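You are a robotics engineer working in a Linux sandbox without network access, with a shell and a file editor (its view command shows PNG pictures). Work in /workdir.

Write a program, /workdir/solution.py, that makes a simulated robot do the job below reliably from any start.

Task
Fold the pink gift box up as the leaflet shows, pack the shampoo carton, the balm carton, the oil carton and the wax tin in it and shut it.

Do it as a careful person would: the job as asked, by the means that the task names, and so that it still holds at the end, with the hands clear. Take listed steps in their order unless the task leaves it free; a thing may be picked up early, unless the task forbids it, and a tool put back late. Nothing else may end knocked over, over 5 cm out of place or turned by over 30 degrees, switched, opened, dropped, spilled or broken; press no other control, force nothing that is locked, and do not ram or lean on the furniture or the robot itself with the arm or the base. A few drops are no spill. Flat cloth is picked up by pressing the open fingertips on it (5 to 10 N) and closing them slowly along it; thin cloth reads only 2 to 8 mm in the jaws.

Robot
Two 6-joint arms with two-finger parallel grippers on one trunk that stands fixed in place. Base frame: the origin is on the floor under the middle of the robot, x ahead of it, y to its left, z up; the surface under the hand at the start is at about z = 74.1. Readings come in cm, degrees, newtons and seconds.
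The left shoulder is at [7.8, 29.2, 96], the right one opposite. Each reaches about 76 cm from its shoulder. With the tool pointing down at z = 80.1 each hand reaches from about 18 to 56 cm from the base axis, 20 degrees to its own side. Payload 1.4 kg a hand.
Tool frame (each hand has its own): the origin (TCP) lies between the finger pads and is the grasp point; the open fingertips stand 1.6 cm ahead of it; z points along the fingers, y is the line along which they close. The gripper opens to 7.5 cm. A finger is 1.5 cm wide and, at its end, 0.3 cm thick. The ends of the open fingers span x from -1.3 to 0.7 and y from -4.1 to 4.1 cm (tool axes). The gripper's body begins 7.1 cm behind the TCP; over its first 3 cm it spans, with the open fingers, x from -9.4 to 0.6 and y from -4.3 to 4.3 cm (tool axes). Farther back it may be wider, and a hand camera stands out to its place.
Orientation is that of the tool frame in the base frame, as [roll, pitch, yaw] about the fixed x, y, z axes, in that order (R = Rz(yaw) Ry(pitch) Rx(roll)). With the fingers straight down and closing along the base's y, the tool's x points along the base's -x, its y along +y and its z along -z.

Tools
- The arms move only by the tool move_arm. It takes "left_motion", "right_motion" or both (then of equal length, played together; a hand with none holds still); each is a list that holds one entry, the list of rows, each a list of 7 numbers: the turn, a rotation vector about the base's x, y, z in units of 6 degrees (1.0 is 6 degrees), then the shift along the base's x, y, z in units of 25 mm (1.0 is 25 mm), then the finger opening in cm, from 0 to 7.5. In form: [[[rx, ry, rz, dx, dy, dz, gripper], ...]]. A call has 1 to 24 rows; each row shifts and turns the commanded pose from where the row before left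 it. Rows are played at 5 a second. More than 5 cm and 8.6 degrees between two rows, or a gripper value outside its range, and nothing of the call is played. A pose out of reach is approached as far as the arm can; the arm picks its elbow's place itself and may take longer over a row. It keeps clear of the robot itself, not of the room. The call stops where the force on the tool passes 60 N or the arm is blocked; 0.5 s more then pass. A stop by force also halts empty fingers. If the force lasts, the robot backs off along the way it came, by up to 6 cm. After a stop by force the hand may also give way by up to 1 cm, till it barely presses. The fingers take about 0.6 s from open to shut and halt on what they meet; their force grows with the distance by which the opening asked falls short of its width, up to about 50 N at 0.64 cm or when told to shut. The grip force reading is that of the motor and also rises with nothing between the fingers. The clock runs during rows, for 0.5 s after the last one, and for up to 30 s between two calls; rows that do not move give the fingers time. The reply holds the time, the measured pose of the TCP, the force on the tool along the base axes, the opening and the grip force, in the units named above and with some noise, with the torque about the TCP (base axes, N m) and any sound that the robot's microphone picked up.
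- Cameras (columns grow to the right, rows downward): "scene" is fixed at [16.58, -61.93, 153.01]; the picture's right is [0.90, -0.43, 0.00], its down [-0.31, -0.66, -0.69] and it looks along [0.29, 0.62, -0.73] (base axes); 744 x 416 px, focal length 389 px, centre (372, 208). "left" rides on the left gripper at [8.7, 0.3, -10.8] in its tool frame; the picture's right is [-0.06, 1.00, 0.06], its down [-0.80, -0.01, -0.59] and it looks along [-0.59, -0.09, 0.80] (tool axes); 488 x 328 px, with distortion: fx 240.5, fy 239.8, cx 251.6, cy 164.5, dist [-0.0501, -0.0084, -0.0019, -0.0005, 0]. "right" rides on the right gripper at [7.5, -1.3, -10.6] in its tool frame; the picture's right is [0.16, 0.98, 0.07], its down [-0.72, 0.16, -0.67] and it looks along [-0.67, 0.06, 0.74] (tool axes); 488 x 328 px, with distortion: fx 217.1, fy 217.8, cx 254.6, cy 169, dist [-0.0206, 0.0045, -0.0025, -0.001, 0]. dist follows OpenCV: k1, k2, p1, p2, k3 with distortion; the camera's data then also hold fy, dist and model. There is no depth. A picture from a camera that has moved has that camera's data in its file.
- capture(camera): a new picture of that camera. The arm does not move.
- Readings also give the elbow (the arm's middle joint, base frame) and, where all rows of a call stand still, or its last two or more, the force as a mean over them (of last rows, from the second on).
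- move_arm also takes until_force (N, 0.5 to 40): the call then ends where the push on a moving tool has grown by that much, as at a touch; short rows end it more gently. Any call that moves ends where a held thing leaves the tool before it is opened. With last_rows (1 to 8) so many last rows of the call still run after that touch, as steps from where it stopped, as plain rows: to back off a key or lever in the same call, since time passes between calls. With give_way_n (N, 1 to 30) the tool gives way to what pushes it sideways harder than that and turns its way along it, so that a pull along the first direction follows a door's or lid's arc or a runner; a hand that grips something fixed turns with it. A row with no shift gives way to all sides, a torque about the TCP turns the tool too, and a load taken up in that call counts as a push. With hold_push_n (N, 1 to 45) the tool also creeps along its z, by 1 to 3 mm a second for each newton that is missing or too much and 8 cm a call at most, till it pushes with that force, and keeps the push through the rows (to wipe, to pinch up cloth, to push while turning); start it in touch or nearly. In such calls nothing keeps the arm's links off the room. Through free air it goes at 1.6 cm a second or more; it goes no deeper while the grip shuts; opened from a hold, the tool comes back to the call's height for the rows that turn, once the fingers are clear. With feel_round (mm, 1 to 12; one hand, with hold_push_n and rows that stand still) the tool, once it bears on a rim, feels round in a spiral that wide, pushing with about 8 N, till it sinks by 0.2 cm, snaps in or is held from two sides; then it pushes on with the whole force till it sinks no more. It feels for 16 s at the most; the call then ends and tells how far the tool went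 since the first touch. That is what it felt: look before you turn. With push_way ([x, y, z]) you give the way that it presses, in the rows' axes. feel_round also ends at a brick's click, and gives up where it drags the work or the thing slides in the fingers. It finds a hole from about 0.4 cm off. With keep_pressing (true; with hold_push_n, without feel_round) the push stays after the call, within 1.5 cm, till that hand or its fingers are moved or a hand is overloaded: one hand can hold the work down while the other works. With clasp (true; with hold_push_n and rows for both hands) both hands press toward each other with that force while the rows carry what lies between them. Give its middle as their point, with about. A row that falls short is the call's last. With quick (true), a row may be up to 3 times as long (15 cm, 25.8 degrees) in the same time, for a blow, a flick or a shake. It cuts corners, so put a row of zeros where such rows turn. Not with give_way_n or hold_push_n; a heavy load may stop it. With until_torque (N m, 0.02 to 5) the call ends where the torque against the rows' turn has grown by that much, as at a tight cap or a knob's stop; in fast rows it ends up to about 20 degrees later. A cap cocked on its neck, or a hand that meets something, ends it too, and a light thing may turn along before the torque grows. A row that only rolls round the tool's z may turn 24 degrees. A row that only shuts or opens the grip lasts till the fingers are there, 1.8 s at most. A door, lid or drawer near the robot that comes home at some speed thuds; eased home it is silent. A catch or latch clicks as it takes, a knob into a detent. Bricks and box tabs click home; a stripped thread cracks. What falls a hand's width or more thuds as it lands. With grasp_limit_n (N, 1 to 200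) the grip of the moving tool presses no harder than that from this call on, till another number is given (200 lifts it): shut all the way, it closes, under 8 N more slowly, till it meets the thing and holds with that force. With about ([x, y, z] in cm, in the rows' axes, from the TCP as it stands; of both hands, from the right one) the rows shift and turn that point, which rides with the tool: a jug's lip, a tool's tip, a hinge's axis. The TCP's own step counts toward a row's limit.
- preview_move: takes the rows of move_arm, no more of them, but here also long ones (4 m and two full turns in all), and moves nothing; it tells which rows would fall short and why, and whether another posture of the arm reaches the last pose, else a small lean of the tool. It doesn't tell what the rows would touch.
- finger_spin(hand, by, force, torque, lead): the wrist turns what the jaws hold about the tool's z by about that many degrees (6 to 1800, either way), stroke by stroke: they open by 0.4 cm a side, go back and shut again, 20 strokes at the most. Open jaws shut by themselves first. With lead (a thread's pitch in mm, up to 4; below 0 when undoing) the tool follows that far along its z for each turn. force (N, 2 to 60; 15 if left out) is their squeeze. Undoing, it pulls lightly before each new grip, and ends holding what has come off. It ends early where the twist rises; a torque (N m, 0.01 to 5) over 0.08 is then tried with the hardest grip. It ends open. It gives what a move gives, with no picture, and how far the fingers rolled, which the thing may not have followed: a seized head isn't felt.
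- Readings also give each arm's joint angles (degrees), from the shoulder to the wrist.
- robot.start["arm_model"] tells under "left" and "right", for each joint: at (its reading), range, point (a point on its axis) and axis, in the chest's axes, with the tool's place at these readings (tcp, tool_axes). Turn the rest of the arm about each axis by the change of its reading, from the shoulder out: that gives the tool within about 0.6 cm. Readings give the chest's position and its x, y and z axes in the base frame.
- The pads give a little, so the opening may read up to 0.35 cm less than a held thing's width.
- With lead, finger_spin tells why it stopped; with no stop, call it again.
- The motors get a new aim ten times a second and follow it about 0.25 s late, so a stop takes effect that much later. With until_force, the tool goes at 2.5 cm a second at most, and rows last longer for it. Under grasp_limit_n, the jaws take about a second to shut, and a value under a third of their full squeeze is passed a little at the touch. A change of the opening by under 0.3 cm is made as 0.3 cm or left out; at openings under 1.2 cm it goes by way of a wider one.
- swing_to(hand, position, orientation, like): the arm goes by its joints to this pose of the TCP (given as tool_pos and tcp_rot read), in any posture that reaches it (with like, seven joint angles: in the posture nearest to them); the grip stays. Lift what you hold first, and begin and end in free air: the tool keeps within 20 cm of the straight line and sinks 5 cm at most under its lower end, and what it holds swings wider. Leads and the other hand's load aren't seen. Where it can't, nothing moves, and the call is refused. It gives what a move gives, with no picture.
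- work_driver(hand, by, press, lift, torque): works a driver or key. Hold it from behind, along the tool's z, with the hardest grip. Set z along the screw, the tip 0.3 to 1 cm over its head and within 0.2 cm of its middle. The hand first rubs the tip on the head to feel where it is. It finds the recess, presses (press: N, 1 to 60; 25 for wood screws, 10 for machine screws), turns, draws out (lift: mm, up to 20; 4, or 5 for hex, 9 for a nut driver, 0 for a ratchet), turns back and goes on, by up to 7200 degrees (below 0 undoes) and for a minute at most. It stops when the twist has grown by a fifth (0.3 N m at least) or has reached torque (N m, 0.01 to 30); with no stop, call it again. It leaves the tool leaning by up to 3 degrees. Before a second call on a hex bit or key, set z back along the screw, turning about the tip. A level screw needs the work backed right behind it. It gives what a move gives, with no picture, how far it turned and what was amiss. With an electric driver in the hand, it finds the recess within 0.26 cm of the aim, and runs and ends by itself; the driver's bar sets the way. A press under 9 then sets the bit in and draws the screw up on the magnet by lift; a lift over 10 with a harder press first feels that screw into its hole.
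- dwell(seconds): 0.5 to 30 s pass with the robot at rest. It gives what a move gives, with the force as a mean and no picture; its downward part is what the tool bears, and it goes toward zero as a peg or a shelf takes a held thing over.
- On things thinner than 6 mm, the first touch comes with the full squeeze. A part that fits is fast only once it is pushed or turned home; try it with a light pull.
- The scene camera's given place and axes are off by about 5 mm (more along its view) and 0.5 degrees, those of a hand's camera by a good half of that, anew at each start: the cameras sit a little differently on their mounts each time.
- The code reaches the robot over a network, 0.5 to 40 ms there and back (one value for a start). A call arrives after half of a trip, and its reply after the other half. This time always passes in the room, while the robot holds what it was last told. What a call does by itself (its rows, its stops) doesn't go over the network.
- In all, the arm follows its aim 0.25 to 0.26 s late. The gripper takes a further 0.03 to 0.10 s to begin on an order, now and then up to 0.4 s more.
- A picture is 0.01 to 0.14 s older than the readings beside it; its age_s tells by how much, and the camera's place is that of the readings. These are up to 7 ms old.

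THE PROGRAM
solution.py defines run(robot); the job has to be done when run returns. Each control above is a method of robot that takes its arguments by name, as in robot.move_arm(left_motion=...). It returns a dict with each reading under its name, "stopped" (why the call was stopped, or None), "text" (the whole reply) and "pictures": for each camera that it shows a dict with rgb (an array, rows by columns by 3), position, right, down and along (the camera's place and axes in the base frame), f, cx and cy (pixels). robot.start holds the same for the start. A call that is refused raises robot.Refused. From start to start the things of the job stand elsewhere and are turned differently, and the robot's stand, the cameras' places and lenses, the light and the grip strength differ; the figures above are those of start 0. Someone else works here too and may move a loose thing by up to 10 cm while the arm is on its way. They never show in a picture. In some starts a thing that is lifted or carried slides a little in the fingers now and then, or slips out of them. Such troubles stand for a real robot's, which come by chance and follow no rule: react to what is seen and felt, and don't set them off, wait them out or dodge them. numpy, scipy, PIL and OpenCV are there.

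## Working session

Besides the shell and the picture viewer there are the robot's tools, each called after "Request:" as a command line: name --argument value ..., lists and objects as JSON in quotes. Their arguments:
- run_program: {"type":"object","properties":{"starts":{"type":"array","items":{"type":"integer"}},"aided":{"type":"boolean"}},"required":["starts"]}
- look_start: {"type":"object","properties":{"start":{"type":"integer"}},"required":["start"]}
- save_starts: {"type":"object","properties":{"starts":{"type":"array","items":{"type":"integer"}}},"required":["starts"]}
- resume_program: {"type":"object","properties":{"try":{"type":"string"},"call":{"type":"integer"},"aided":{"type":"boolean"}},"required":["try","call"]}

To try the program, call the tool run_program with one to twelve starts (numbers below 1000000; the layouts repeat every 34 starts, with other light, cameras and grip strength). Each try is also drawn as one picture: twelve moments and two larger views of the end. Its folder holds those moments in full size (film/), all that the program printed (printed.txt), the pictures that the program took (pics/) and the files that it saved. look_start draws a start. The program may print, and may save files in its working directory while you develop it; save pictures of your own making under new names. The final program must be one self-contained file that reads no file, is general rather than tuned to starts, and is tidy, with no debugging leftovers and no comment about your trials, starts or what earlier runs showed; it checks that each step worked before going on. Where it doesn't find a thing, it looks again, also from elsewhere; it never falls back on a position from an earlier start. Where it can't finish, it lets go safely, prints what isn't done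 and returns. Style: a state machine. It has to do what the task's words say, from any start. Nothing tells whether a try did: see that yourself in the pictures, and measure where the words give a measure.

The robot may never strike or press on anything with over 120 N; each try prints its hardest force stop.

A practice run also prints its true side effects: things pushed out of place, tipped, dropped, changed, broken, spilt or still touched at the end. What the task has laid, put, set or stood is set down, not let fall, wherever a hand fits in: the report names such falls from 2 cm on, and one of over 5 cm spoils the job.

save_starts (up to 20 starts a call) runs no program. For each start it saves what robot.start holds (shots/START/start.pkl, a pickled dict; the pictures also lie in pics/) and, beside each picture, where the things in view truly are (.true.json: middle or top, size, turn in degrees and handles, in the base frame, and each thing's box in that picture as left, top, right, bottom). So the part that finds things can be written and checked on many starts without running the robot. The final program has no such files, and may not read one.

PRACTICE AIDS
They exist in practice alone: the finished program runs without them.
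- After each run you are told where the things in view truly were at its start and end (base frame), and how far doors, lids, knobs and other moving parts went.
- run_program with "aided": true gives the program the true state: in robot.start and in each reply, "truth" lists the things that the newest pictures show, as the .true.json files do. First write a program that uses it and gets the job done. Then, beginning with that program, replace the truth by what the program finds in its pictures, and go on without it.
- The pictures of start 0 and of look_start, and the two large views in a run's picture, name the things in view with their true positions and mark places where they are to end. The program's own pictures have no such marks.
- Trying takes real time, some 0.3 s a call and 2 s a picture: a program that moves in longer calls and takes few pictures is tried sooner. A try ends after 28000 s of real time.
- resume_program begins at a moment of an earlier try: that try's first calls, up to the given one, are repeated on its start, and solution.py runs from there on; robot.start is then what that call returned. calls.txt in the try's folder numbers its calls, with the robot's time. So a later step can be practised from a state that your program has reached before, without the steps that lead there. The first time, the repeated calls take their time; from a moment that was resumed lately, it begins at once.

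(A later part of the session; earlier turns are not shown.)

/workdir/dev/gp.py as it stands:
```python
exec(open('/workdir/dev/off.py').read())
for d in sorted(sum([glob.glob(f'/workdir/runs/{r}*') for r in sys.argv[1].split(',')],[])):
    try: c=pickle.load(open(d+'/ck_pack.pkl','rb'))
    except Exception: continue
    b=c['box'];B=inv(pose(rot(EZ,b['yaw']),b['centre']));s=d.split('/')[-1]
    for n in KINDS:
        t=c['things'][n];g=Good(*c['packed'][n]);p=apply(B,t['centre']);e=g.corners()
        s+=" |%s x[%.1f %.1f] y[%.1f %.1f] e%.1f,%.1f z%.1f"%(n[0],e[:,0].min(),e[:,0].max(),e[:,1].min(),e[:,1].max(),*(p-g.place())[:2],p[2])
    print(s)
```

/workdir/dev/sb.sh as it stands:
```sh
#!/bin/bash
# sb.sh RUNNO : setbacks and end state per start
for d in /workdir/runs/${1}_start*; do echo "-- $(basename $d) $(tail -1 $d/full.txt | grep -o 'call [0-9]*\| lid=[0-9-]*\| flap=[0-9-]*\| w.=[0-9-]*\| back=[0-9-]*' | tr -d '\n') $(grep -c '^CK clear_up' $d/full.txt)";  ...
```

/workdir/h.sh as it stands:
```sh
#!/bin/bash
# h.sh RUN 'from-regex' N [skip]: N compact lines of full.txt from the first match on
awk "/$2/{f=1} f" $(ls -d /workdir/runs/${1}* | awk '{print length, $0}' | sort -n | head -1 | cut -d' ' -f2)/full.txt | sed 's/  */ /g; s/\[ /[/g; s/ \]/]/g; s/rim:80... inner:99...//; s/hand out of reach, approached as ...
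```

Request:
run_program --starts '[2,6,14,36,40,48,35,39]' --aided true

```text
start 2: the program ran to its end; ended at 1376 s after 966 calls; force stops 0; side effects: none; picture: runs/127_start2/film.png
truly, at the start (base frame, cm): pink gift box middle [42.8, 0.7, 74.9], turned 31.0 degrees; shampoo carton middle [45.7, -30.6, 75.9], turned -92.0 degrees; pink gift box inside top [42.7, 0.9, 75.1], turned 31.0 degrees; balm carton middle [48.9, 32.6, 76.0], turned 150.0 degrees; oil carton middle [31.9, -34.5, 75.8], turned 99.0 degrees; wax tin middle [33.0, 38.3, 75.9], turned 8.0 degrees; pink gift box left side middle [32.9, -5.2, 74.9], turned to 0.0 degrees (shut 90.0, open 0.0); pink gift box left front ear middle [38.5, -14.4, 74.9], turned to -0.0 degrees (shut 90.0, open 0.0); pink gift box left back ear middle [27.6, 3.8, 74.9], turned to 0.0 degrees (shut 90.0, open 0.0); pink gift box left lid wing middle [23.1, 13.2, 74.9], turned to 0.0 degrees (shut 90.0, open 0.0); pink gift box front wall middle [48.2, -8.3, 74.9], turned to -0.0 degrees (shut 90.0, open 0.0); pink gift box wall top middle [49.6, -10.6, 74.9], turned to -0.0 degrees (shut 90.0, open 0.0); pink gift box inner wall middle [50.9, -12.9, 74.9], turned to 0.0 degrees (shut 90.0, open 0.0); pink gift box lid middle [32.3, 18.4, 74.9], turned to 0.0 degrees (shut 90.0, open 0.0); pink gift box back wall middle [37.4, 9.8, 74.9], turned to -0.0 degrees (shut 90.0, open 0.0); pink gift box lid flap middle [27.4, 26.5, 74.9], turned to 0.0 degrees (shut 90.0, open 0.0)
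truly, at the end (base frame, cm): pink gift box inside top [40.6, -8.1, 75.1], turned 3.0 degrees; pink gift box wall top middle [41.1, -16.1, 79.7], turned to 84.3 degrees (shut 90.0, open 0.0); pink gift box front wall middle [41.1, -16.4, 77.3], turned to 89.4 degrees (shut 90.0, open 0.0); pink gift box inner wall middle [41.1, -15.7, 77.4], turned to 95.0 degrees (shut 90.0, open 0.0); pink gift box left side middle [31.5, -8.8, 77.3], turned to 89.4 degrees (shut 90.0, open 0.0); pink gift box left lid wing middle [32.1, -8.4, 77.6], turned to 94.5 degrees (shut 90.0, open 0.0); pink gift box lid middle [40.6, -7.7, 79.4], turned to 93.2 degrees (shut 90.0, open 0.0); pink gift box right side middle [49.8, -7.7, 77.3], turned to 89.4 degrees (shut 90.0, open 0.0); pink gift box back wall middle [40.2, -0.1, 77.3], turned to 88.9 degrees (shut 90.0, open 0.0)
truly, parts that move: pink gift box left side turns from 90 (shut) to 0 (open) degrees: 0 at the start, 0 to 150.1 on the way, 89.4 at the end; pink gift box left front ear turns from 90 (shut) to 0 (open) degrees: -0 at the start, -32.3 to 172 on the way, 89.6 at the end; pink gift box left back ear turns from 90 (shut) to 0 (open) degrees: 0 at the start, -32.7 to 172 on the way, 89.5 at the end; pink gift box left lid wing turns from 90 (shut) to 0 (open) degrees: 0 at the start, 0 to 172 on the way, 94.5 at the end; pink gift box front wall turns from 90 (shut) to 0 (open) degrees: -0 at the start, -0.1 to 90.6 on the way, 89.4 at the end; pink gift box wall top turns from 90 (shut) to 0 (open) degrees: -0 at the start, -0.2 to 110.8 on the way, 84.3 at the end; pink gift box inner wall turns from 90 (shut) to 0 (open) degrees: 0 at the start, 0 to 108.4 on the way, 95 at the end; pink gift box lid turns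 from 90 (shut) to 0 (open) degrees: 0 at the start, -0.1 to 93.2 on the way, 93.2 at the end

start 6: the program ran to its end; ended at 3033 s after 2435 calls; force stops 0; side effects: none; picture: runs/127_start6/film.png
truly, at the start (base frame, cm): pink gift box middle [50.7, 5.0, 74.1], turned 0.0 degrees; shampoo carton middle [42.9, 43.4, 75.0], turned 44.0 degrees; pink gift box inside top [50.7, 5.2, 74.3], turned 0.0 degrees; balm carton middle [38.0, -36.3, 75.1], turned -124.0 degrees; oil carton middle [59.1, -35.0, 75.1], turned 164.0 degrees; wax tin middle [32.5, -5.3, 75.1], turned -33.0 degrees; pink gift box left back ear middle [39.2, 15.5, 74.1], turned to 0.0 degrees (shut 90.0, open 0.0); pink gift box left side middle [39.2, 5.0, 74.1], turned to 0.0 degrees (shut 90.0, open 0.0); pink gift box left lid wing middle [40.2, 25.8, 74.1], turned to 0.0 degrees (shut 90.0, open 0.0); pink gift box back wall middle [50.7, 15.6, 74.1], turned to -0.0 degrees (shut 90.0, open 0.0); pink gift box left front ear middle [39.2, -5.7, 74.1], turned to -0.0 degrees (shut 90.0, open 0.0); pink gift box lid middle [50.7, 25.6, 74.1], turned to 0.0 degrees (shut 90.0, open 0.0); pink gift box inner wall middle [50.7, -10.8, 74.1], turned to 0.0 degrees (shut 90.0, open 0.0); pink gift box front wall middle [50.7, -5.5, 74.1], turned to -0.0 degrees (shut 90.0, open 0.0); pink gift box wall top middle [50.7, -8.2, 74.1], turned to -0.0 degrees (shut 90.0, open 0.0); pink gift box lid flap middle [50.6, 35.1, 74.1], turned to 0.0 degrees (shut 90.0, open 0.0)
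truly, at the end (base frame, cm): pink gift box middle [40.1, -0.6, 74.1], turned -20.0 degrees; shampoo carton middle [43.2, 3.5, 75.3], turned -19.0 degrees; pink gift box inside top [40.1, -0.5, 74.3], turned -20.0 degrees; balm carton middle [35.1, 1.5, 75.4], turned -110.0 degrees; oil carton middle [44.1, -5.7, 75.4], turned -110.0 degrees; wax tin middle [39.6, -2.9, 75.4], turned 19.0 degrees; pink gift box left lid wing middle [34.4, 9.1, 85.1], turned to 93.2 degrees (shut 90.0, open 0.0); pink gift box wall top middle [37.4, -8.0, 78.9], turned to 83.3 degrees (shut 90.0, open 0.0); pink gift box lid middle [43.1, 7.9, 85.2], turned to 53.0 degrees (shut 90.0, open 0.0); pink gift box front wall middle [37.3, -8.3, 76.5], turned to 89.4 degrees (shut 90.0, open 0.0); pink gift box inner wall middle [37.6, -7.7, 76.6], turned to 95.8 degrees (shut 90.0, open 0.0); pink gift box lid flap middle [41.9, 4.6, 93.7], turned to 40.6 degrees (shut 90.0, open 0.0); pink gift box left back ear middle [36.6, 9.0, 76.5], turned to 87.9 degrees (shut 90.0, open 0.0); pink gift box back wall middle [43.3, 8.4, 76.0], turned to 51.9 degrees (shut 90.0, open 0.0); pink gift box right side middle [48.7, -3.7, 76.5], turned to 88.9 degrees (shut 90.0, open 0.0); pink gift box right lid wing middle [50.6, 3.3, 85.0], turned to 92.4 degrees (shut 90.0, open 0.0)
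truly, parts that move: pink gift box left back ear turns from 90 (shut) to 0 (open) degrees: 0 at the start, -21.7 to 172 on the way, 87.9 at the end; pink gift box left side turns from 90 (shut) to 0 (open) degrees: 0 at the start, 0 to 143.9 on the way, 88.9 at the end; pink gift box left lid wing turns from 90 (shut) to 0 (open) degrees: 0 at the start, 0 to 172 on the way, 93.2 at the end; pink gift box back wall turns from 90 (shut) to 0 (open) degrees: -0 at the start, -0.7 to 90.7 on the way, 51.9 at the end; pink gift box left front ear turns from 90 (shut) to 0 (open) degrees: -0 at the start, -21.7 to 172 on the way, 89.6 at the end; pink gift box lid turns from 90 (shut) to 0 (open) degrees: 0 at the start, -0.4 to 88.1 on the way, 53 at the end; pink gift box inner wall turns from 90 (shut) to 0 (open) degrees: 0 at the start, 0 to 108.1 on the way, 95.8 at the end; pink gift box front wall turns from 90 (shut) to 0 (open) degrees: -0 at the start, -1.3 to 90.8 on the way, 89.4 at the end

start 14: the program ran to its end; ended at 1400 s after 998 calls; force stops 0; side effects: none; picture: runs/127_start14/film.png
truly, at the start (base frame, cm): pink gift box middle [39.6, -3.4, 74.2], turned -9.0 degrees; shampoo carton middle [37.3, -35.5, 75.2], turned -90.0 degrees; pink gift box inside top [39.6, -3.3, 74.4], turned -9.0 degrees; balm carton middle [54.0, 34.3, 75.1], turned 18.0 degrees; oil carton middle [52.1, -31.5, 75.1], turned -6.0 degrees; wax tin middle [44.3, 46.0, 75.2], turned -179.0 degrees; pink gift box left lid wing middle [32.6, 18.8, 74.2], turned to 0.0 degrees (shut 90.0, open 0.0); pink gift box lid middle [42.9, 16.8, 74.2], turned to 0.0 degrees (shut 90.0, open 0.0); pink gift box left back ear middle [29.9, 8.8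, 74.2], turned to 0.0 degrees (shut 90.0, open 0.0); pink gift box lid flap middle [44.4, 26.3, 74.2], turned to 0.0 degrees (shut 90.0, open 0.0); pink gift box back wall middle [41.3, 7.0, 74.2], turned to -0.0 degrees (shut 90.0, open 0.0); pink gift box left front ear middle [26.5, -12.2, 74.2], turned to -0.0 degrees (shut 90.0, open 0.0); pink gift box wall top middle [37.5, -16.5, 74.2], turned to -0.0 degrees (shut 90.0, open 0.0); pink gift box right lid wing middle [53.3, 15.5, 74.2], turned to 0.0 degrees (shut 90.0, open 0.0); pink gift box front wall middle [37.9, -13.8, 74.2], turned to -0.0 degrees (shut 90.0, open 0.0); pink gift box inner wall middle [37.0, -19.1, 74.2], turned to 0.0 degrees (shut 90.0, open 0.0)
truly, at the end (base frame, cm): pink gift box middle [40.4, -8.2, 74.2], turned 0.0 degrees; pink gift box inside top [40.4, -8.1, 74.4], turned 0.0 degrees; pink gift box wall top middle [40.4, -16.1, 79.0], turned to 82.7 degrees (shut 90.0, open 0.0); pink gift box front wall middle [40.4, -16.4, 76.6], turned to 89.4 degrees (shut 90.0, open 0.0); pink gift box inner wall middle [40.4, -15.7, 76.7], turned to 96.3 degrees (shut 90.0, open 0.0); pink gift box left side middle [31.2, -8.2, 76.6], turned to 90.0 degrees (shut 90.0, open 0.0); pink gift box left lid wing middle [31.6, -7.7, 76.8], turned to 88.4 degrees (shut 90.0, open 0.0); pink gift box lid middle [40.4, -7.5, 78.6], turned to 94.9 degrees (shut 90.0, open 0.0); pink gift box right side middle [49.5, -8.2, 76.6], turned to 90.7 degrees (shut 90.0, open 0.0); pink gift box back wall middle [40.4, 0.0, 76.6], turned to 87.5 degrees (shut 90.0, open 0.0)
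truly, parts that move: pink gift box left lid wing turns from 90 (shut) to 0 (open) degrees: 0 at the start, 0 to 159.7 on the way, 88.4 at the end; pink gift box lid turns from 90 (shut) to 0 (open) degrees: 0 at the start, -0.1 to 95 on the way, 94.9 at the end; pink gift box left back ear turns from 90 (shut) to 0 (open) degrees: 0 at the start, -77.6 to 172 on the way, 89.5 at the end; pink gift box lid flap turns from 90 (shut) to 0 (open) degrees: 0 at the start, 0 to 120.7 on the way, 84.7 at the end; pink gift box back wall turns from 90 (shut) to 0 (open) degrees: -0 at the start, -0.7 to 90.6 on the way, 87.5 at the end; pink gift box left front ear turns from 90 (shut) to 0 (open) degrees: -0 at the start, -77.2 to 172 on the way, 89.6 at the end; pink gift box wall top turns from 90 (shut) to 0 (open) degrees: -0 at the start, -0.3 to 114.7 on the way, 82.7 at the end; pink gift box right lid wing turns from 90 (shut) to 0 (open) degrees: 0 at the start, 0 to 172 on the way, 95.4 at the end

start 36: the program ran to its end; ended at 1398 s after 995 calls; force stops 1, the hardest at 60 N; side effects: none; picture: runs/127_start36/film.png
truly, at the start (base frame, cm): pink gift box middle [42.8, 0.7, 74.9], turned 31.0 degrees; shampoo carton middle [45.7, -30.6, 75.9], turned -92.0 degrees; pink gift box inside top [42.7, 0.9, 75.1], turned 31.0 degrees; balm carton middle [48.9, 32.6, 76.0], turned 150.0 degrees; oil carton middle [31.9, -34.5, 75.8], turned 99.0 degrees; wax tin middle [33.0, 38.3, 75.9], turned 8.0 degrees; pink gift box left side middle [32.9, -5.2, 74.9], turned to 0.0 degrees (shut 90.0, open 0.0); pink gift box lid middle [32.3, 18.4, 74.9], turned to 0.0 degrees (shut 90.0, open 0.0); pink gift box left back ear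 middle [27.6, 3.8, 74.9], turned to 0.0 degrees (shut 90.0, open 0.0); pink gift box left lid wing middle [23.1, 13.2, 74.9], turned to 0.0 degrees (shut 90.0, open 0.0); pink gift box left front ear middle [38.5, -14.4, 74.9], turned to -0.0 degrees (shut 90.0, open 0.0); pink gift box lid flap middle [27.4, 26.5, 74.9], turned to 0.0 degrees (shut 90.0, open 0.0); pink gift box back wall middle [37.4, 9.8, 74.9], turned to -0.0 degrees (shut 90.0, open 0.0); pink gift box right lid wing middle [41.1, 24.0, 74.9], turned to 0.0 degrees (shut 90.0, open 0.0); pink gift box right back ear middle [47.3, 15.6, 74.9], turned to 0.0 degrees (shut 90.0, open 0.0); pink gift box front wall middle [48.2, -8.3, 74.9], turned to -0.0 degrees (shut 90.0, open 0.0)
truly, at the end (base frame, cm): pink gift box wall top middle [41.9, -17.1, 79.7], turned to 85.4 degrees (shut 90.0, open 0.0); pink gift box front wall middle [41.9, -17.5, 77.3], turned to 89.4 degrees (shut 90.0, open 0.0); pink gift box inner wall middle [41.8, -16.8, 77.4], turned to 93.8 degrees (shut 90.0, open 0.0); pink gift box left side middle [32.2, -9.9, 77.3], turned to 89.6 degrees (shut 90.0, open 0.0); pink gift box left lid wing middle [32.8, -9.4, 77.5], turned to 95.7 degrees (shut 90.0, open 0.0); pink gift box lid middle [41.3, -8.6, 79.4], turned to 94.7 degrees (shut 90.0, open 0.0); pink gift box right side middle [50.5, -8.7, 77.3], turned to 89.6 degrees (shut 90.0, open 0.0); pink gift box back wall middle [40.8, -1.1, 77.3], turned to 87.5 degrees (shut 90.0, open 0.0)
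truly, parts that move: pink gift box left side turns from 90 (shut) to 0 (open) degrees: 0 at the start, 0 to 147.9 on the way, 89.6 at the end; pink gift box lid turns from 90 (shut) to 0 (open) degrees: 0 at the start, -0.2 to 95 on the way, 94.7 at the end; pink gift box left back ear turns from 90 (shut) to 0 (open) degrees: 0 at the start, -25.1 to 172 on the way, 89.4 at the end; pink gift box left lid wing turns from 90 (shut) to 0 (open) degrees: 0 at the start, 0 to 172 on the way, 95.7 at the end; pink gift box left front ear turns from 90 (shut) to 0 (open) degrees: -0 at the start, -24.9 to 172 on the way, 89.6 at the end; pink gift box lid flap turns from 90 (shut) to 0 (open) degrees: 0 at the start, 0 to 118.5 on the way, 85 at the end; pink gift box back wall turns from 90 (shut) to 0 (open) degrees: -0 at the start, -0.8 to 90.6 on the way, 87.5 at the end; pink gift box right lid wing turns from 90 (shut) to 0 (open) degrees: 0 at the start, 0 to 172 on the way, 95.3 at the end

start 40: the program ran to its end; ended at 1472 s after 1044 calls; force stops 0; side effects: none; picture: runs/127_start40/film.png
truly, at the start (base frame, cm): pink gift box middle [50.7, 5.0, 74.1], turned 0.0 degrees; shampoo carton middle [42.9, 43.4, 75.0], turned 44.0 degrees; pink gift box inside top [50.7, 5.2, 74.3], turned 0.0 degrees; balm carton middle [38.0, -36.3, 75.1], turned -124.0 degrees; oil carton middle [59.1, -35.0, 75.1], turned 164.0 degrees; wax tin middle [32.5, -5.3, 75.1], turned -33.0 degrees; pink gift box left front ear middle [39.2, -5.7, 74.1], turned to -0.0 degrees (shut 90.0, open 0.0); pink gift box left side middle [39.2, 5.0, 74.1], turned to 0.0 degrees (shut 90.0, open 0.0); pink gift box left back ear middle [39.2, 15.5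, 74.1], turned to 0.0 degrees (shut 90.0, open 0.0); pink gift box inner wall middle [50.7, -10.8, 74.1], turned to 0.0 degrees (shut 90.0, open 0.0); pink gift box wall top middle [50.7, -8.2, 74.1], turned to -0.0 degrees (shut 90.0, open 0.0); pink gift box front wall middle [50.7, -5.5, 74.1], turned to -0.0 degrees (shut 90.0, open 0.0); pink gift box left lid wing middle [40.2, 25.8, 74.1], turned to 0.0 degrees (shut 90.0, open 0.0); pink gift box back wall middle [50.7, 15.6, 74.1], turned to -0.0 degrees (shut 90.0, open 0.0); pink gift box lid middle [50.7, 25.6, 74.1], turned to 0.0 degrees (shut 90.0, open 0.0); pink gift box right front ear middle [62.2, -5.7, 74.1], turned to -0.0 degrees (shut 90.0, open 0.0)
truly, at the end (base frame, cm): pink gift box wall top middle [40.5, -10.9, 78.9], turned to 81.9 degrees (shut 90.0, open 0.0); pink gift box front wall middle [40.5, -11.2, 76.5], turned to 89.4 degrees (shut 90.0, open 0.0); pink gift box inner wall middle [40.6, -10.5, 76.6], turned to 97.2 degrees (shut 90.0, open 0.0); pink gift box lid flap middle [40.7, -10.1, 76.8], turned to 86.6 degrees (shut 90.0, open 0.0); pink gift box left back ear middle [37.9, 5.9, 76.5], turned to 89.4 degrees (shut 90.0, open 0.0); pink gift box back wall middle [44.3, 4.8, 76.5], turned to 87.3 degrees (shut 90.0, open 0.0); pink gift box lid middle [42.5, -2.6, 78.8], turned to 93.0 degrees (shut 90.0, open 0.0); pink gift box left side middle [33.5, -1.1, 76.5], turned to 89.3 degrees (shut 90.0, open 0.0); pink gift box left lid wing middle [34.0, -0.8, 76.9], turned to 87.7 degrees (shut 90.0, open 0.0); pink gift box right side middle [51.3, -5.4, 76.5], turned to 89.3 degrees (shut 90.0, open 0.0)
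truly, parts that move: pink gift box left front ear turns from 90 (shut) to 0 (open) degrees: -0 at the start, -15.1 to 172 on the way, 89.6 at the end; pink gift box left side turns from 90 (shut) to 0 (open) degrees: 0 at the start, 0 to 143.2 on the way, 89.3 at the end; pink gift box left back ear turns from 90 (shut) to 0 (open) degrees: 0 at the start, -15.2 to 172 on the way, 89.4 at the end; pink gift box inner wall turns from 90 (shut) to 0 (open) degrees: 0 at the start, 0 to 107.7 on the way, 97.2 at the end; pink gift box wall top turns from 90 (shut) to 0 (open) degrees: -0 at the start, -0.3 to 98.5 on the way, 81.9 at the end; pink gift box front wall turns from 90 (shut) to 0 (open) degrees: -0 at the start, -0 to 90.8 on the way, 89.4 at the end; pink gift box left lid wing turns from 90 (shut) to 0 (open) degrees: 0 at the start, 0 to 172 on the way, 87.7 at the end; pink gift box back wall turns from 90 (shut) to 0 (open) degrees: -0 at the start, -0.4 to 90.5 on the way, 87.3 at the end

start 48: the program ran to its end; ended at 1463 s after 1066 calls; force stops 1, the hardest at 60 N; side effects: none; picture: runs/127_start48/film.png
truly, at the start (base frame, cm): pink gift box middle [39.6, -3.4, 74.2], turned -9.0 degrees; shampoo carton middle [37.3, -35.5, 75.2], turned -90.0 degrees; pink gift box inside top [39.6, -3.3, 74.4], turned -9.0 degrees; balm carton middle [54.0, 34.3, 75.1], turned 18.0 degrees; oil carton middle [52.1, -31.5, 75.1], turned -6.0 degrees; wax tin middle [44.3, 46.0, 75.2], turned -179.0 degrees; pink gift box inner wall middle [37.0, -19.1, 74.2], turned to 0.0 degrees (shut 90.0, open 0.0); pink gift box wall top middle [37.5, -16.5, 74.2], turned to -0.0 degrees (shut 90.0, open 0.0); pink gift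 box front wall middle [37.9, -13.8, 74.2], turned to -0.0 degrees (shut 90.0, open 0.0); pink gift box left front ear middle [26.5, -12.2, 74.2], turned to -0.0 degrees (shut 90.0, open 0.0); pink gift box right front ear middle [49.2, -15.9, 74.2], turned to -0.0 degrees (shut 90.0, open 0.0); pink gift box left back ear middle [29.9, 8.8, 74.2], turned to 0.0 degrees (shut 90.0, open 0.0); pink gift box left lid wing middle [32.6, 18.8, 74.2], turned to 0.0 degrees (shut 90.0, open 0.0); pink gift box back wall middle [41.3, 7.0, 74.2], turned to -0.0 degrees (shut 90.0, open 0.0); pink gift box lid middle [42.9, 16.8, 74.2], turned to 0.0 degrees (shut 90.0, open 0.0); pink gift box left side middle [28.2, -1.6, 74.2], turned to 0.0 degrees (shut 90.0, open 0.0)
truly, at the end (base frame, cm): pink gift box middle [40.5, -7.8, 74.2], turned 1.0 degrees; pink gift box wall top middle [40.6, -15.7, 79.0], turned to 80.7 degrees (shut 90.0, open 0.0); pink gift box front wall middle [40.6, -16.0, 76.6], turned to 89.5 degrees (shut 90.0, open 0.0); pink gift box inner wall middle [40.6, -15.3, 76.7], turned to 98.3 degrees (shut 90.0, open 0.0); pink gift box lid flap middle [40.6, -15.0, 77.0], turned to 90.2 degrees (shut 90.0, open 0.0); pink gift box left lid wing middle [32.0, -7.8, 77.2], turned to 98.4 degrees (shut 90.0, open 0.0); pink gift box left side middle [31.3, -8.0, 76.6], turned to 89.1 degrees (shut 90.0, open 0.0); pink gift box lid middle [40.5, -7.4, 78.9], turned to 90.0 degrees (shut 90.0, open 0.0); pink gift box right side middle [49.6, -7.7, 76.6], turned to 89.3 degrees (shut 90.0, open 0.0); pink gift box back wall middle [40.4, 0.3, 76.6], turned to 90.0 degrees (shut 90.0, open 0.0)
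truly, parts that move: pink gift box inner wall turns from 90 (shut) to 0 (open) degrees: 0 at the start, 0 to 109.6 on the way, 98.3 at the end; pink gift box wall top turns from 90 (shut) to 0 (open) degrees: -0 at the start, -0.2 to 114.4 on the way, 80.7 at the end; pink gift box front wall turns from 90 (shut) to 0 (open) degrees: -0 at the start, -0 to 90.7 on the way, 89.5 at the end; pink gift box left front ear turns from 90 (shut) to 0 (open) degrees: -0 at the start, -51 to 172 on the way, 89.6 at the end; pink gift box right front ear turns from 90 (shut) to 0 (open) degrees: -0 at the start, -68.5 to 172 on the way, 89.6 at the end; pink gift box left back ear turns from 90 (shut) to 0 (open) degrees: 0 at the start, -51.4 to 172 on the way, 89.6 at the end; pink gift box left lid wing turns from 90 (shut) to 0 (open) degrees: 0 at the start, 0 to 172 on the way, 98.4 at the end; pink gift box back wall turns from 90 (shut) to 0 (open) degrees: -0 at the start, -0.6 to 90.6 on the way, 90 at the end

start 35: the program ran to its end; ended at 2472 s after 1751 calls; force stops 1, the hardest at 60 N; side effects: care shampoo was dropped, not set down; shampoo carton was let fall 6 cm into its place; picture: runs/127_start35/film.png
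truly, at the start (base frame, cm): pink gift box middle [50.0, -9.0, 74.9], turned -7.0 degrees; shampoo carton middle [46.9, -35.9, 75.9], turned 14.0 degrees; pink gift box inside top [50.0, -8.9, 75.1], turned -7.0 degrees; balm carton middle [45.9, -46.4, 76.0], turned 150.0 degrees; oil carton middle [56.2, 32.2, 75.9], turned -156.0 degrees; wax tin middle [35.9, 27.6, 76.0], turned -88.0 degrees; pink gift box left back ear middle [39.9, 2.8, 74.9], turned to 0.0 degrees (shut 90.0, open 0.0); pink gift box left lid wing middle [42.1, 13.0, 74.9], turned to 0.0 degrees (shut 90.0, open 0.0); pink gift box left side middle [38.5, -7.6, 74.9], turned to 0.0 degrees (shut 90.0, open 0.0); pink gift box lid middle [52.5, 11.3, 74.9], turned to 0.0 degrees (shut 90.0, open 0.0); pink gift box back wall middle [51.3, 1.4, 74.9], turned to -0.0 degrees (shut 90.0, open 0.0); pink gift box lid flap middle [53.7, 20.8, 74.9], turned to 0.0 degrees (shut 90.0, open 0.0); pink gift box left front ear middle [37.2, -18.3, 74.9], turned to -0.0 degrees (shut 90.0, open 0.0); pink gift box right lid wing middle [63.0, 10.3, 74.9], turned to 0.0 degrees (shut 90.0, open 0.0); pink gift box right back ear middle [62.7, -0.1, 74.9], turned to 0.0 degrees (shut 90.0, open 0.0); pink gift box front wall middle [48.7, -19.5, 74.9], turned to -0.0 degrees (shut 90.0, open 0.0)
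truly, at the end (base frame, cm): pink gift box middle [48.1, -10.1, 74.9], turned 6.0 degrees; shampoo carton middle [35.2, -14.0, 75.9], turned 109.0 degrees; pink gift box inside top [48.1, -9.9, 75.1], turned 6.0 degrees; balm carton middle [41.4, -10.6, 76.3], turned -84.0 degrees; oil carton middle [54.3, -10.9, 76.2], turned 94.0 degrees; wax tin middle [48.7, -11.7, 76.3], turned -44.0 degrees; pink gift box left lid wing middle [38.8, -2.5, 86.3], turned to 97.5 degrees (shut 90.0, open 0.0); pink gift box lid middle [47.1, 0.2, 86.2], turned to 45.4 degrees (shut 90.0, open 0.0); pink gift box lid flap middle [47.3, -2.4, 94.5], turned to 60.9 degrees (shut 90.0, open 0.0); pink gift box wall top middle [48.9, -17.9, 79.7], turned to 82.3 degrees (shut 90.0, open 0.0); pink gift box left side middle [39.0, -11.0, 77.3], turned to 89.4 degrees (shut 90.0, open 0.0); pink gift box front wall middle [48.9, -18.2, 77.3], turned to 89.4 degrees (shut 90.0, open 0.0); pink gift box inner wall middle [48.9, -17.5, 77.4], turned to 96.8 degrees (shut 90.0, open 0.0); pink gift box left back ear middle [40.8, -2.9, 77.3], turned to 88.7 degrees (shut 90.0, open 0.0); pink gift box back wall middle [47.1, -0.5, 76.8], turned to 50.9 degrees (shut 90.0, open 0.0); pink gift box right lid wing middle [55.9, -0.8, 86.3], turned to 90.8 degrees (shut 90.0, open 0.0)
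truly, parts that move: pink gift box left back ear turns from 90 (shut) to 0 (open) degrees: 0 at the start, -39.8 to 172 on the way, 88.7 at the end; pink gift box left lid wing turns from 90 (shut) to 0 (open) degrees: 0 at the start, 0 to 172 on the way, 97.5 at the end; pink gift box left side turns from 90 (shut) to 0 (open) degrees: 0 at the start, 0 to 151.9 on the way, 89.4 at the end; pink gift box lid turns from 90 (shut) to 0 (open) degrees: 0 at the start, -0.1 to 77.3 on the way, 45.4 at the end; pink gift box back wall turns from 90 (shut) to 0 (open) degrees: -0 at the start, -0.9 to 90.6 on the way, 50.9 at the end; pink gift box lid flap turns from 90 (shut) to 0 (open) degrees: 0 at the start, 0 to 114.7 on the way, 60.9 at the end; pink gift box left front ear turns from 90 (shut) to 0 (open) degrees: -0 at the start, -39.3 to 172 on the way, 89.6 at the end; pink gift box right lid wing turns from 90 (shut) to 0 (open) degrees: 0 at the start, 0 to 165.8 on the way, 90.8 at the end

start 39: the program ran to its end; ended at 1335 s after 956 calls; force stops 0; side effects: none; picture: runs/127_start39/film.png
truly, at the start (base frame, cm): pink gift box middle [40.0, -7.2, 74.2], turned -10.0 degrees; shampoo carton middle [45.3, -40.8, 75.1], turned 113.0 degrees; pink gift box inside top [40.0, -7.0, 74.4], turned -10.0 degrees; balm carton middle [60.4, 30.3, 75.1], turned -35.0 degrees; oil carton middle [32.7, -31.3, 75.3], turned -137.0 degrees; wax tin middle [35.8, 35.1, 75.1], turned -53.0 degrees; pink gift box left lid wing middle [33.4, 15.2, 74.2], turned to 0.0 degrees (shut 90.0, open 0.0); pink gift box left back ear middle [30.6, 5.2, 74.2], turned to 0.0 degrees (shut 90.0, open 0.0); pink gift box lid middle [43.7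, 13.0, 74.2], turned to 0.0 degrees (shut 90.0, open 0.0); pink gift box back wall middle [41.9, 3.1, 74.2], turned to -0.0 degrees (shut 90.0, open 0.0); pink gift box left front ear middle [26.8, -15.7, 74.2], turned to -0.0 degrees (shut 90.0, open 0.0); pink gift box left side middle [28.7, -5.1, 74.2], turned to 0.0 degrees (shut 90.0, open 0.0); pink gift box front wall middle [38.1, -17.6, 74.2], turned to -0.0 degrees (shut 90.0, open 0.0); pink gift box wall top middle [37.6, -20.2, 74.2], turned to -0.0 degrees (shut 90.0, open 0.0); pink gift box inner wall middle [37.2, -22.8, 74.2], turned to 0.0 degrees (shut 90.0, open 0.0); pink gift box lid flap middle [45.4, 22.4, 74.2], turned to 0.0 degrees (shut 90.0, open 0.0)
truly, at the end (base frame, cm): pink gift box wall top middle [36.2, -16.3, 79.0], turned to 83.0 degrees (shut 90.0, open 0.0); pink gift box front wall middle [36.0, -16.6, 76.6], turned to 89.4 degrees (shut 90.0, open 0.0); pink gift box inner wall middle [36.3, -16.0, 76.7], turned to 96.1 degrees (shut 90.0, open 0.0); pink gift box lid middle [39.8, -8.5, 78.6], turned to 95.0 degrees (shut 90.0, open 0.0); pink gift box right side middle [47.8, -13.0, 76.6], turned to 89.7 degrees (shut 90.0, open 0.0); pink gift box left side middle [31.1, -5.3, 76.6], turned to 89.7 degrees (shut 90.0, open 0.0); pink gift box left lid wing middle [31.7, -5.1, 76.8], turned to 87.8 degrees (shut 90.0, open 0.0); pink gift box back wall middle [42.9, -1.7, 76.6], turned to 87.5 degrees (shut 90.0, open 0.0); pink gift box left back ear middle [36.8, 0.7, 76.6], turned to 89.6 degrees (shut 90.0, open 0.0); dryer nozzle middle [7.3, 65.9, 77.5], turned -5.0 degrees
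truly, parts that move: pink gift box left lid wing turns from 90 (shut) to 0 (open) degrees: 0 at the start, 0 to 172 on the way, 87.8 at the end; pink gift box left back ear turns from 90 (shut) to 0 (open) degrees: 0 at the start, -24.4 to 172 on the way, 89.6 at the end; pink gift box lid turns from 90 (shut) to 0 (open) degrees: 0 at the start, -0.2 to 95 on the way, 95 at the end; pink gift box back wall turns from 90 (shut) to 0 (open) degrees: -0 at the start, -0.5 to 90.5 on the way, 87.5 at the end; pink gift box left front ear turns from 90 (shut) to 0 (open) degrees: -0 at the start, -24.3 to 172 on the way, 89.7 at the end; pink gift box left side turns from 90 (shut) to 0 (open) degrees: 0 at the start, 0 to 147.5 on the way, 89.7 at the end; pink gift box front wall turns from 90 (shut) to 0 (open) degrees: -0 at the start, -0.1 to 90.9 on the way, 89.4 at the end; pink gift box wall top turns from 90 (shut) to 0 (open) degrees: -0 at the start, -0.3 to 96.6 on the way, 83 at the end
```

```bash
cd /workdir && dev/sb.sh 127
```

```text
-- 127_start14 call 998 w-=88 lid=95 flap=85 back=88 w+=95 1
|b x[-7.8 -3.6] y[-4.9 6.4] z1.2 |s x[-3.7 7.1] y[2.3 7.7] z1.3 |o x[4.6 7.4] y[-5.6 2.2] z1.2 |w x[-2.4 3.0] y[-4.7 0.7] z1.3
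-- 127_start2 call 966 w-=94 lid=93 back=89 flap=87 w+=95 1
|b x[-7.5 -3.7] y[-4.6 6.1] z1.4 |s x[-3.5 6.3] y[2.3 6.9] z1.3 |o x[4.4 7.4] y[-5.6 2.4] z1.2 |w x[-2.3 3.0] y[-4.6 0.6] z1.3
-- 127_start35 call 1751 w-=98 lid=45 back=51 flap=61 w+=91 0
1 the right arm was stopped after_stop ['fold_sides', 'crease', 'f']
1 the hands have no room for the next step arrange ['pack', 'arrange']
5 the lid does not stay shut shut ['shut']
|b x[-7.3 -3.4] y[-5.3 5.7] z1.4 |s x[-3.3 5.8] y[2.9 7.0] z1.0 |o x[5.0 7.5] y[-5.3 2.3] z1.3 |w x[-2.2 2.8] y[-4.1 0.9] z1.4
-- 127_start36 call 995 lid=95 w-=96 flap=85 back=88 w+=95 1
1 the left arm was stopped after_stop ['fold_sides', 'crease', 'f']
|b x[-7.3 -3.5] y[-4.8 5.9] z1.4 |s x[-3.3 6.8] y[1.8 6.9] z1.3 |o x[4.3 7.4] y[-5.8 2.3] z1.2 |w x[-2.4 2.9] y[-4.6 0.8] z1.3
-- 127_start39 call 956 w-=88 lid=95 back=88 flap=85 w+=93 1
|b x[-7.5 -3.4] y[-4.7 5.9] z1.2 |s x[-3.2 7.3] y[1.5 6.7] z1.2 |o x[4.9 7.7] y[-6.3 1.8] z1.4 |w x[-2.3 3.0] y[-5.1 0.2] z1.2
-- 127_start40 call 1044 w-=88 back=87 lid=93 flap=87 w+=95 1
1 the box has crept away crease ['fold_sides', 'crease']
1 the fingers do not pass the oil carton pick ['pack', 'f', 'pick']
|b x[-7.5 -3.6] y[-5.0 5.5] z1.3 |s x[-3.6 6.0] y[3.3 7.6] z1.2 |o x[4.7 7.4] y[-5.0 3.0] z1.3 |w x[-2.6 2.6] y[-4.1 1.2] z1.3
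-- 127_start48 call 1066 w-=98 back=90 lid=90 flap=90 w+=95 1
1 the right arm was stopped after_stop ['fold_sides', 'crease', 'f']
|b x[-7.3 -3.5] y[-5.3 5.5] z1.2 |s x[-3.2 7.2] y[3.0 7.7] z1.3 |o x[4.9 7.5] y[-5.3 2.4] z1.2 |w x[-1.9 3.2] y[-4.4 0.8] z1.3
-- 127_start6 call 2435 w-=93 back=52 lid=53 flap=41 w+=92 0
1 the side does not stay up crease ['fold_sides', 'crease']
1 the card's edge slips off the finger count_slip ['fold_sides', 'crease', 'count_slip']
2 the box has crept away crease ['fold_sides', 'crease']
1 the oil carton is not where it was confirm ['pack', 'f', 'pick']
1 the lid does not stay shut shut ['shut']
4 the flap does not bend in tuck_flap ['shut', 'tuck_flap']
|b x[-7.2 -3.4] y[-4.6 6.0] z1.3 |s x[-2.9 6.6] y[3.2 7.5] z1.2 |o x[4.7 7.8] y[-7.2 1.4] z1.3 |w x[-2.0 3.1] y[-4.1 1.0] z1.3
```

```bash
cd /workdir && grep -n "^==\|^CK\|SETBACK" runs/127_start35/full.txt | cut -c1-130 | tail -32; ./h.sh 127_start35 '== shut' 95
```

```text
961:CK pack c1070 t=1532 be-=91 w-=98 s-=91 lid=8 back=4 flap=60 fe-=90 w+=92 be+=92 front=89 inner=97 rim=82 fe+=90 s+=89 box=46.
963:== shut
1041:SETBACK the lid does not stay shut shut ['shut']
1043:== recover
1060:== fold_tucks
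1077:CK fold_tucks c1221 t=1752 be-=89 w-=98 s-=89 lid=43 back=50 flap=62 fe-=90 w+=92 be+=89 front=89 inner=97 rim=82 fe+=90 s+=8
1079:== pack
1080:CK pack c1221 t=1752 be-=89 w-=98 s-=89 lid=43 back=50 flap=62 fe-=90 w+=92 be+=89 front=89 inner=97 rim=82 fe+=90 s+=89 box=
1082:== shut
1152:SETBACK the lid does not stay shut shut ['shut']
1154:== recover
1172:== fold_tucks
1188:CK fold_tucks c1363 t=1938 be-=89 w-=98 s-=89 lid=45 back=51 flap=62 fe-=90 w+=91 be+=89 front=89 inner=97 rim=82 fe+=90 s+=8
1190:== pack
1191:CK pack c1363 t=1938 be-=89 w-=98 s-=89 lid=45 back=51 flap=62 fe-=90 w+=91 be+=89 front=89 inner=97 rim=82 fe+=90 s+=89 box=
1193:== shut
1257:SETBACK the lid does not stay shut shut ['shut']
1259:== recover
1276:== fold_tucks
1292:CK fold_tucks c1494 t=2118 be-=89 w-=98 s-=89 lid=45 back=50 flap=62 fe-=90 w+=91 be+=89 front=89 inner=97 rim=82 fe+=90 s+=8
1294:== pack
1295:CK pack c1494 t=2118 be-=89 w-=98 s-=89 lid=45 back=50 flap=62 fe-=90 w+=91 be+=89 front=89 inner=97 rim=82 fe+=90 s+=89 box=
1297:== shut
1370:SETBACK the lid does not stay shut shut ['shut']
1372:== recover
1390:== fold_tucks
1406:CK fold_tucks c1639 t=2310 be-=89 w-=98 s-=89 lid=45 back=51 flap=57 fe-=90 w+=91 be+=88 front=89 inner=97 rim=82 fe+=90 s+=8
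1408:== pack
1409:CK pack c1639 t=2310 be-=89 w-=98 s-=89 lid=45 back=51 flap=57 fe-=90 w+=91 be+=88 front=89 inner=97 rim=82 fe+=90 s+=89 box=
1411:== shut
1480:SETBACK the lid does not stay shut shut ['shut']
1482:== recover
== shut
 drag [46. -8. 18.5]
 l [11.9 45.5 17.5] m [0.1 0.4 0.1] F [0 0 0] g0.4/0 
 r [-9.2 0. 7.4] m [-0. 0. -0.1] F [-1 1 0] g3.3/0 
 look#119 c1074 rs 0.79 [-0.1 0.1 -0.3 0.1] 
 r [-9.2 0.1 5.9] m [-0. 0.1 0.1] F [-1 -1 -1] g3.3/0 
 r [-9.1 0.1 3.] m [0.1 0.1 0.2] F [1 0 -1] g0.2/35 
 r [-8.7 2.8 3.] m [0.4 0.1 -0.] F [1 -1 1] g0.2/35 box=46.5,-7.8,20,t0
 r [-9. 0.1 3.] m [0. 0. 0.] F [1 0 1] g0.2/35 
 r [-8.8 0.1 3.] m [0.2 0.1 0.] F [-1 0 -1] g3.5/0 
 r [-8.6 0.2 7.6] m [0.2 0.1 0.1] F [0 0 1] g3.5/0 
 look#120 c1083 lrs 0.84 [-0.2 0. -0.3 -0.6] 
 l [-0.2 33.4 7.5] m [-0.2 -0. -0.] F [0 -1 -1] g0.2/0 
 r [-0.1 -12.1 7.8] m [-0.1 0.1 -0.1] F [-3 1 0] g0.2/0 
 look#121 c1088 lrs 0.90 [-0.3 0.1 -0.3 -0.6] 
 r [0.1 -9.6 1.1] m [0.1 0.1 0.1] F [0 0 0] g0.2/0 
 r [-0. -9. 0.5] m [-0. -0.2 0.3] F [4 3 -10] g0.2/0 
 raise_lid left back 0 -90 4 lid 28.2
 l [-0.2 32.4 7.5] m [-0.2 0. -0.1] F [0 0 0] g0.2/0 
 look#122 c1094 lrs 0.87 [-0.3 0.1 -0.3 -0.7] 
 l [-0. 32.3 2.1] m [-0. -0.1 0.1] F [-1 0 0] g0.2/0 
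 l [-0.1 32.4 2.] m [-0.1 0. 0.] F [0 1 0] g0.2/0 
 l [-0.2 32.7 0.9] m [-0.2 0.3 -0.5] F [0 1 0] g0.2/0 
 l [0.2 19.9 12.6] m [0.2 0. -0.1] F [0 -1 1] g0.2/0 lid=24
 l [0.2 14.5 2.9] m [0.2 0.1 -0.1] F [2 -1 -2] g0.2/0 back=22 box=46.8,-8.3,18,t0
 l [0.2 6.6 7.2] m [0.2 -0.2 0.4] F [1 -2 -1] g0.2/0 lid=28 back=90
 look#123 c1104 lrs 0.79 [-0.3 0.2 -0.3 -0.4] lid:25/28 back:93/90
 l [-0. 14. 8.5] m [-0. 0. -0.] F [-1 1 1] g0.2/0 lid=17 back=49
 l [0.2 5.5 10.4] m [0.2 -0.2 0.4] F [2 -2 0] g0.2/0 lid=31 back=89
 l [0. 3.2 8.] m [0. 0.1 0.7] F [1 -2 -3] g6.2/1 lid=61 back=91
 r [0.1 -8.6 0.4] m [-0.1 0.1 0.1] F [0 -1 0] g0.2/0 
 r [0.1 -12.2 9.] m [0.1 -0. -0.] F [0 0 1] g0.2/0 
 look#124 c1112 lrs 0.70 [-0.2 0.1 -0.3 -0.1] lid:59/61 back:93/91
 l [0.1 3. 7.6] m [0. 0.1 0.7] F [4 -4 -3] g6.2/0 lid=65
 look#125 c1116 lrs 0.77 [-0.3 0.1 -0.3 0.3] lid:64/65 back:92/91
 bend_flap left back 0 -90 4 right front 0 90 35 70.1 1.5
 r [0. -8.3 11.1] m [0. -0.1 -0.2] F [-1 0 -1] g0.2/0 
 r [-0.2 -8.2 11.1] m [-0.2 0.1 -0.1] F [0 0 0] g0.2/0 
 r [-0.1 -8.2 11.2] m [-0.1 0.1 -0.] F [1 0 0] g0.2/0 
 look#126 c1120 r 0.95 [-0.3 0.1 -0.3 0.3] 
 r [0.2 -8.6 9.9] m [0.2 -0.1 0.1] F [2 -1 -1] g0.2/0 
 r [0.1 -8.4 9.9] m [0.1 0. 0.1] F [1 -1 -1] g0.2/0 
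 r [-0. -8.4 9.8] m [-0. 0.1 0.] F [-1 0 0] g0.2/0 
 r [-0.1 -7.8 8.9] m [-0.1 -0. 0.2] F [1 0 -1] g0.2/0 lid=67 flap=72
 l [0.2 3.1 7.6] m [0.1 0.1 0.7] F [-2 -1 -3] g6.2/0 
 r [-0.1 -7.3 8.5] m [-0.1 0.1 0.2] F [0 3 -1] g0.2/0 flap=87
 l [0.2 3.1 7.6] m [0.1 0.1 0.7] F [-2 -2 -3] g6.2/0 
 r [-0.1 -6.9 8.] m [-0.1 0.1 -0.] F [3 1 -2] g0.2/0 flap=100
 l [0.2 3. 7.5] m [0.1 0.1 0.6] F [0 -4 -3] g6.2/0 
 r [-0.1 -6.3 7.8] m [-0.1 0.2 -0.1] F [0 4 -1] g0.2/0 flap=111
 l [0.2 3.1 7.5] m [0.1 0.1 0.5] F [0 -2 -3] g6.2/1 lid=69 back=89
 r [-0.1 -6.4 7.9] m [-0.1 0.1 -0.1] F [0 4 -2] g0.2/0 flap=109
 l [0.2 3.1 7.4] m [0.1 0.1 0.5] F [0 -2 -4] g6.2/0 
 look#127 c1136 lrs 0.67 [-0.3 0.2 -0.3 0.] w-:105/98 flap:108/109
 r [-0. -6.6 7.9] m [-0.1 -0. -0.1] F [0 3 0] g0.2/0 
 l [0.2 3.1 7.5] m [0.1 0.2 0.6] F [0 -2 -2] g6.2/0 
 r [-0. -6.5 7.9] m [-0.1 -0. -0.1] F [-1 3 0] g0.2/0 
 l [0.2 3.1 7.5] m [0.1 0.2 0.6] F [0 -3 -2] g6.2/0 
 look#128 c1143 lrs 0.64 [-0.3 0.2 -0.3 0.3] w-:106/98 flap:110/109
 r [-0.1 -6.6 6.7] m [-0.1 -0.1 -0.3] F [1 3 -2] g0.2/0 lid=74 flap=112
 l [0.2 3.2 7.] m [0.1 0.3 0.4] F [1 -4 -4] g6.2/0 flap=110
 r [-0.1 -6.6 6.6] m [-0.1 0.1 0.4] F [1 3 -4] g0.2/0 
 l [0.3 3.2 6.9] m [0.1 0.5 0.7] F [2 -4 -5] g6.2/0 
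 r [-0. -6.4 5.6] m [-0. 0.3 0.4] F [0 2 -2] g0.2/0 
 l [0.3 3.2 6.9] m [0.2 0.5 1.] F [1 -3 -6] g6.2/0 
 r [-0.1 -8.8 7.7] m [-0.1 0. -0.1] F [1 0 1] g0.2/0 flap=62
 l [0.3 2.9 7.] m [0.2 0.3 1.9] F [0 -4 -9] g5.9/0 
 r [-0.2 -7.8 10.4] m [-0.2 -0.1 -0.1] F [-1 0 0] g1.8/0 back=91
 look#129 c1155 lrs 0.86 [-0.4 0.1 -0.3 0.4] w-:106/99 lid:74/73 flap:90/62
 r [-0.2 -7.7 10.9] m [-0.1 0.1 0.1] F [-2 0 0] g1.8/0 
 r [-0.2 -7.8 10.9] m [-0.2 -0. 0.] F [0 1 0] g1.8/0 
 r [-0.1 -7.8 11.] m [-0.1 0. 0.1] F [0 -1 0] g1.8/0 
 r [-0.9 -9.2 3.8] m [-0.9 -1.4 -1.2] F [-1 4 -6] g1.7/0 flap=81
 l [0.7 5.9 6.2] m [0. 0.3 0.2] F [2 -3 0] g5.9/0 flap=83
 l [0.8 6. 11.2] m [0.1 0.1 0.] F [-1 1 0] g7.5/0 back=87
 r [-1.3 -8.2 3.] m [-0.5 0. -0.8] F [-4 -1 0] g1.8/0 lid=59 back=79 flap=62
 r [-1.3 -8.2 11.6] m [0. 0. 0.1] F [0 0 1] g1.8/0 
 look#130 c1166 lrs 0.80 [-0.3 0.3 -0.3 0.6] w-:106/98 lid:61/59 back:77/79 flap:90/62
SETBACK the lid does not stay shut shut ['shut']
 cpu 22
== recover
 l [0.9 5.4 10.3] m [0. 0.1 0.1] F [1 0 -1] g7.5/0 be+=89 box=46.4,-7.6,10,t0
 r [-0.3 -10.1 12.4] m [0.2 0. 0.2] F [0 0 1] g1.8/0 
 l [0.8 5.4 10.4] m [-0. 0.1 0.1] F [1 -2 1] g7.5/0 
 r [-0.1 -10.1 12.7] m [0.2 0. 0.3] F [1 0 0] g5.3/0 
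 r [0.1 -10. 12.8] m [0.1 0. 0.1] F [1 1 0] g5.3/0 
 l [0.7 5.6 13.4] m [-0.1 0.2 -0.] F [4 -3 1] g7.5/0 lid=55 back=73
 l [-5.8 45.2 17.6] m [0.5 -0.1 0.2] F [-1 0 -1] g7.5/0 lid=43 back=50
 r [-19.3 -25.3 17.3] m [0.2 0.3 -0.1] F [0 0 0] g5.3/0 
 look#131 c1177 lrs 0.65 [0. 0.9 -0.3 0.2] w-:106/98 lid:19/43 back:72/50 flap:90/62 w+:103/92
 l [-15.5 26.1 20.4] m [-0. 0.2 0.] F [-3 1 -1] g0.6/0 be-=89 s-=89
 r [-21. -5.5 20.4] m [0.1 0.1 -0.] F [0 0 0] g0.6/0 
 l [-5.3 21.3 15.3] m [-0.2 0.1 -0.1] F [1 -1 1] g0.6/0 
 r [-10.7 -10.3 15.3] m [0.1 -0.1 -0.1] F [0 0 0] g0.6/0 
 look#132 c1187 0.00 [-0.1 0.5 -0.3 -0.4] lid:42/43 back:51/50 flap:90/62
```

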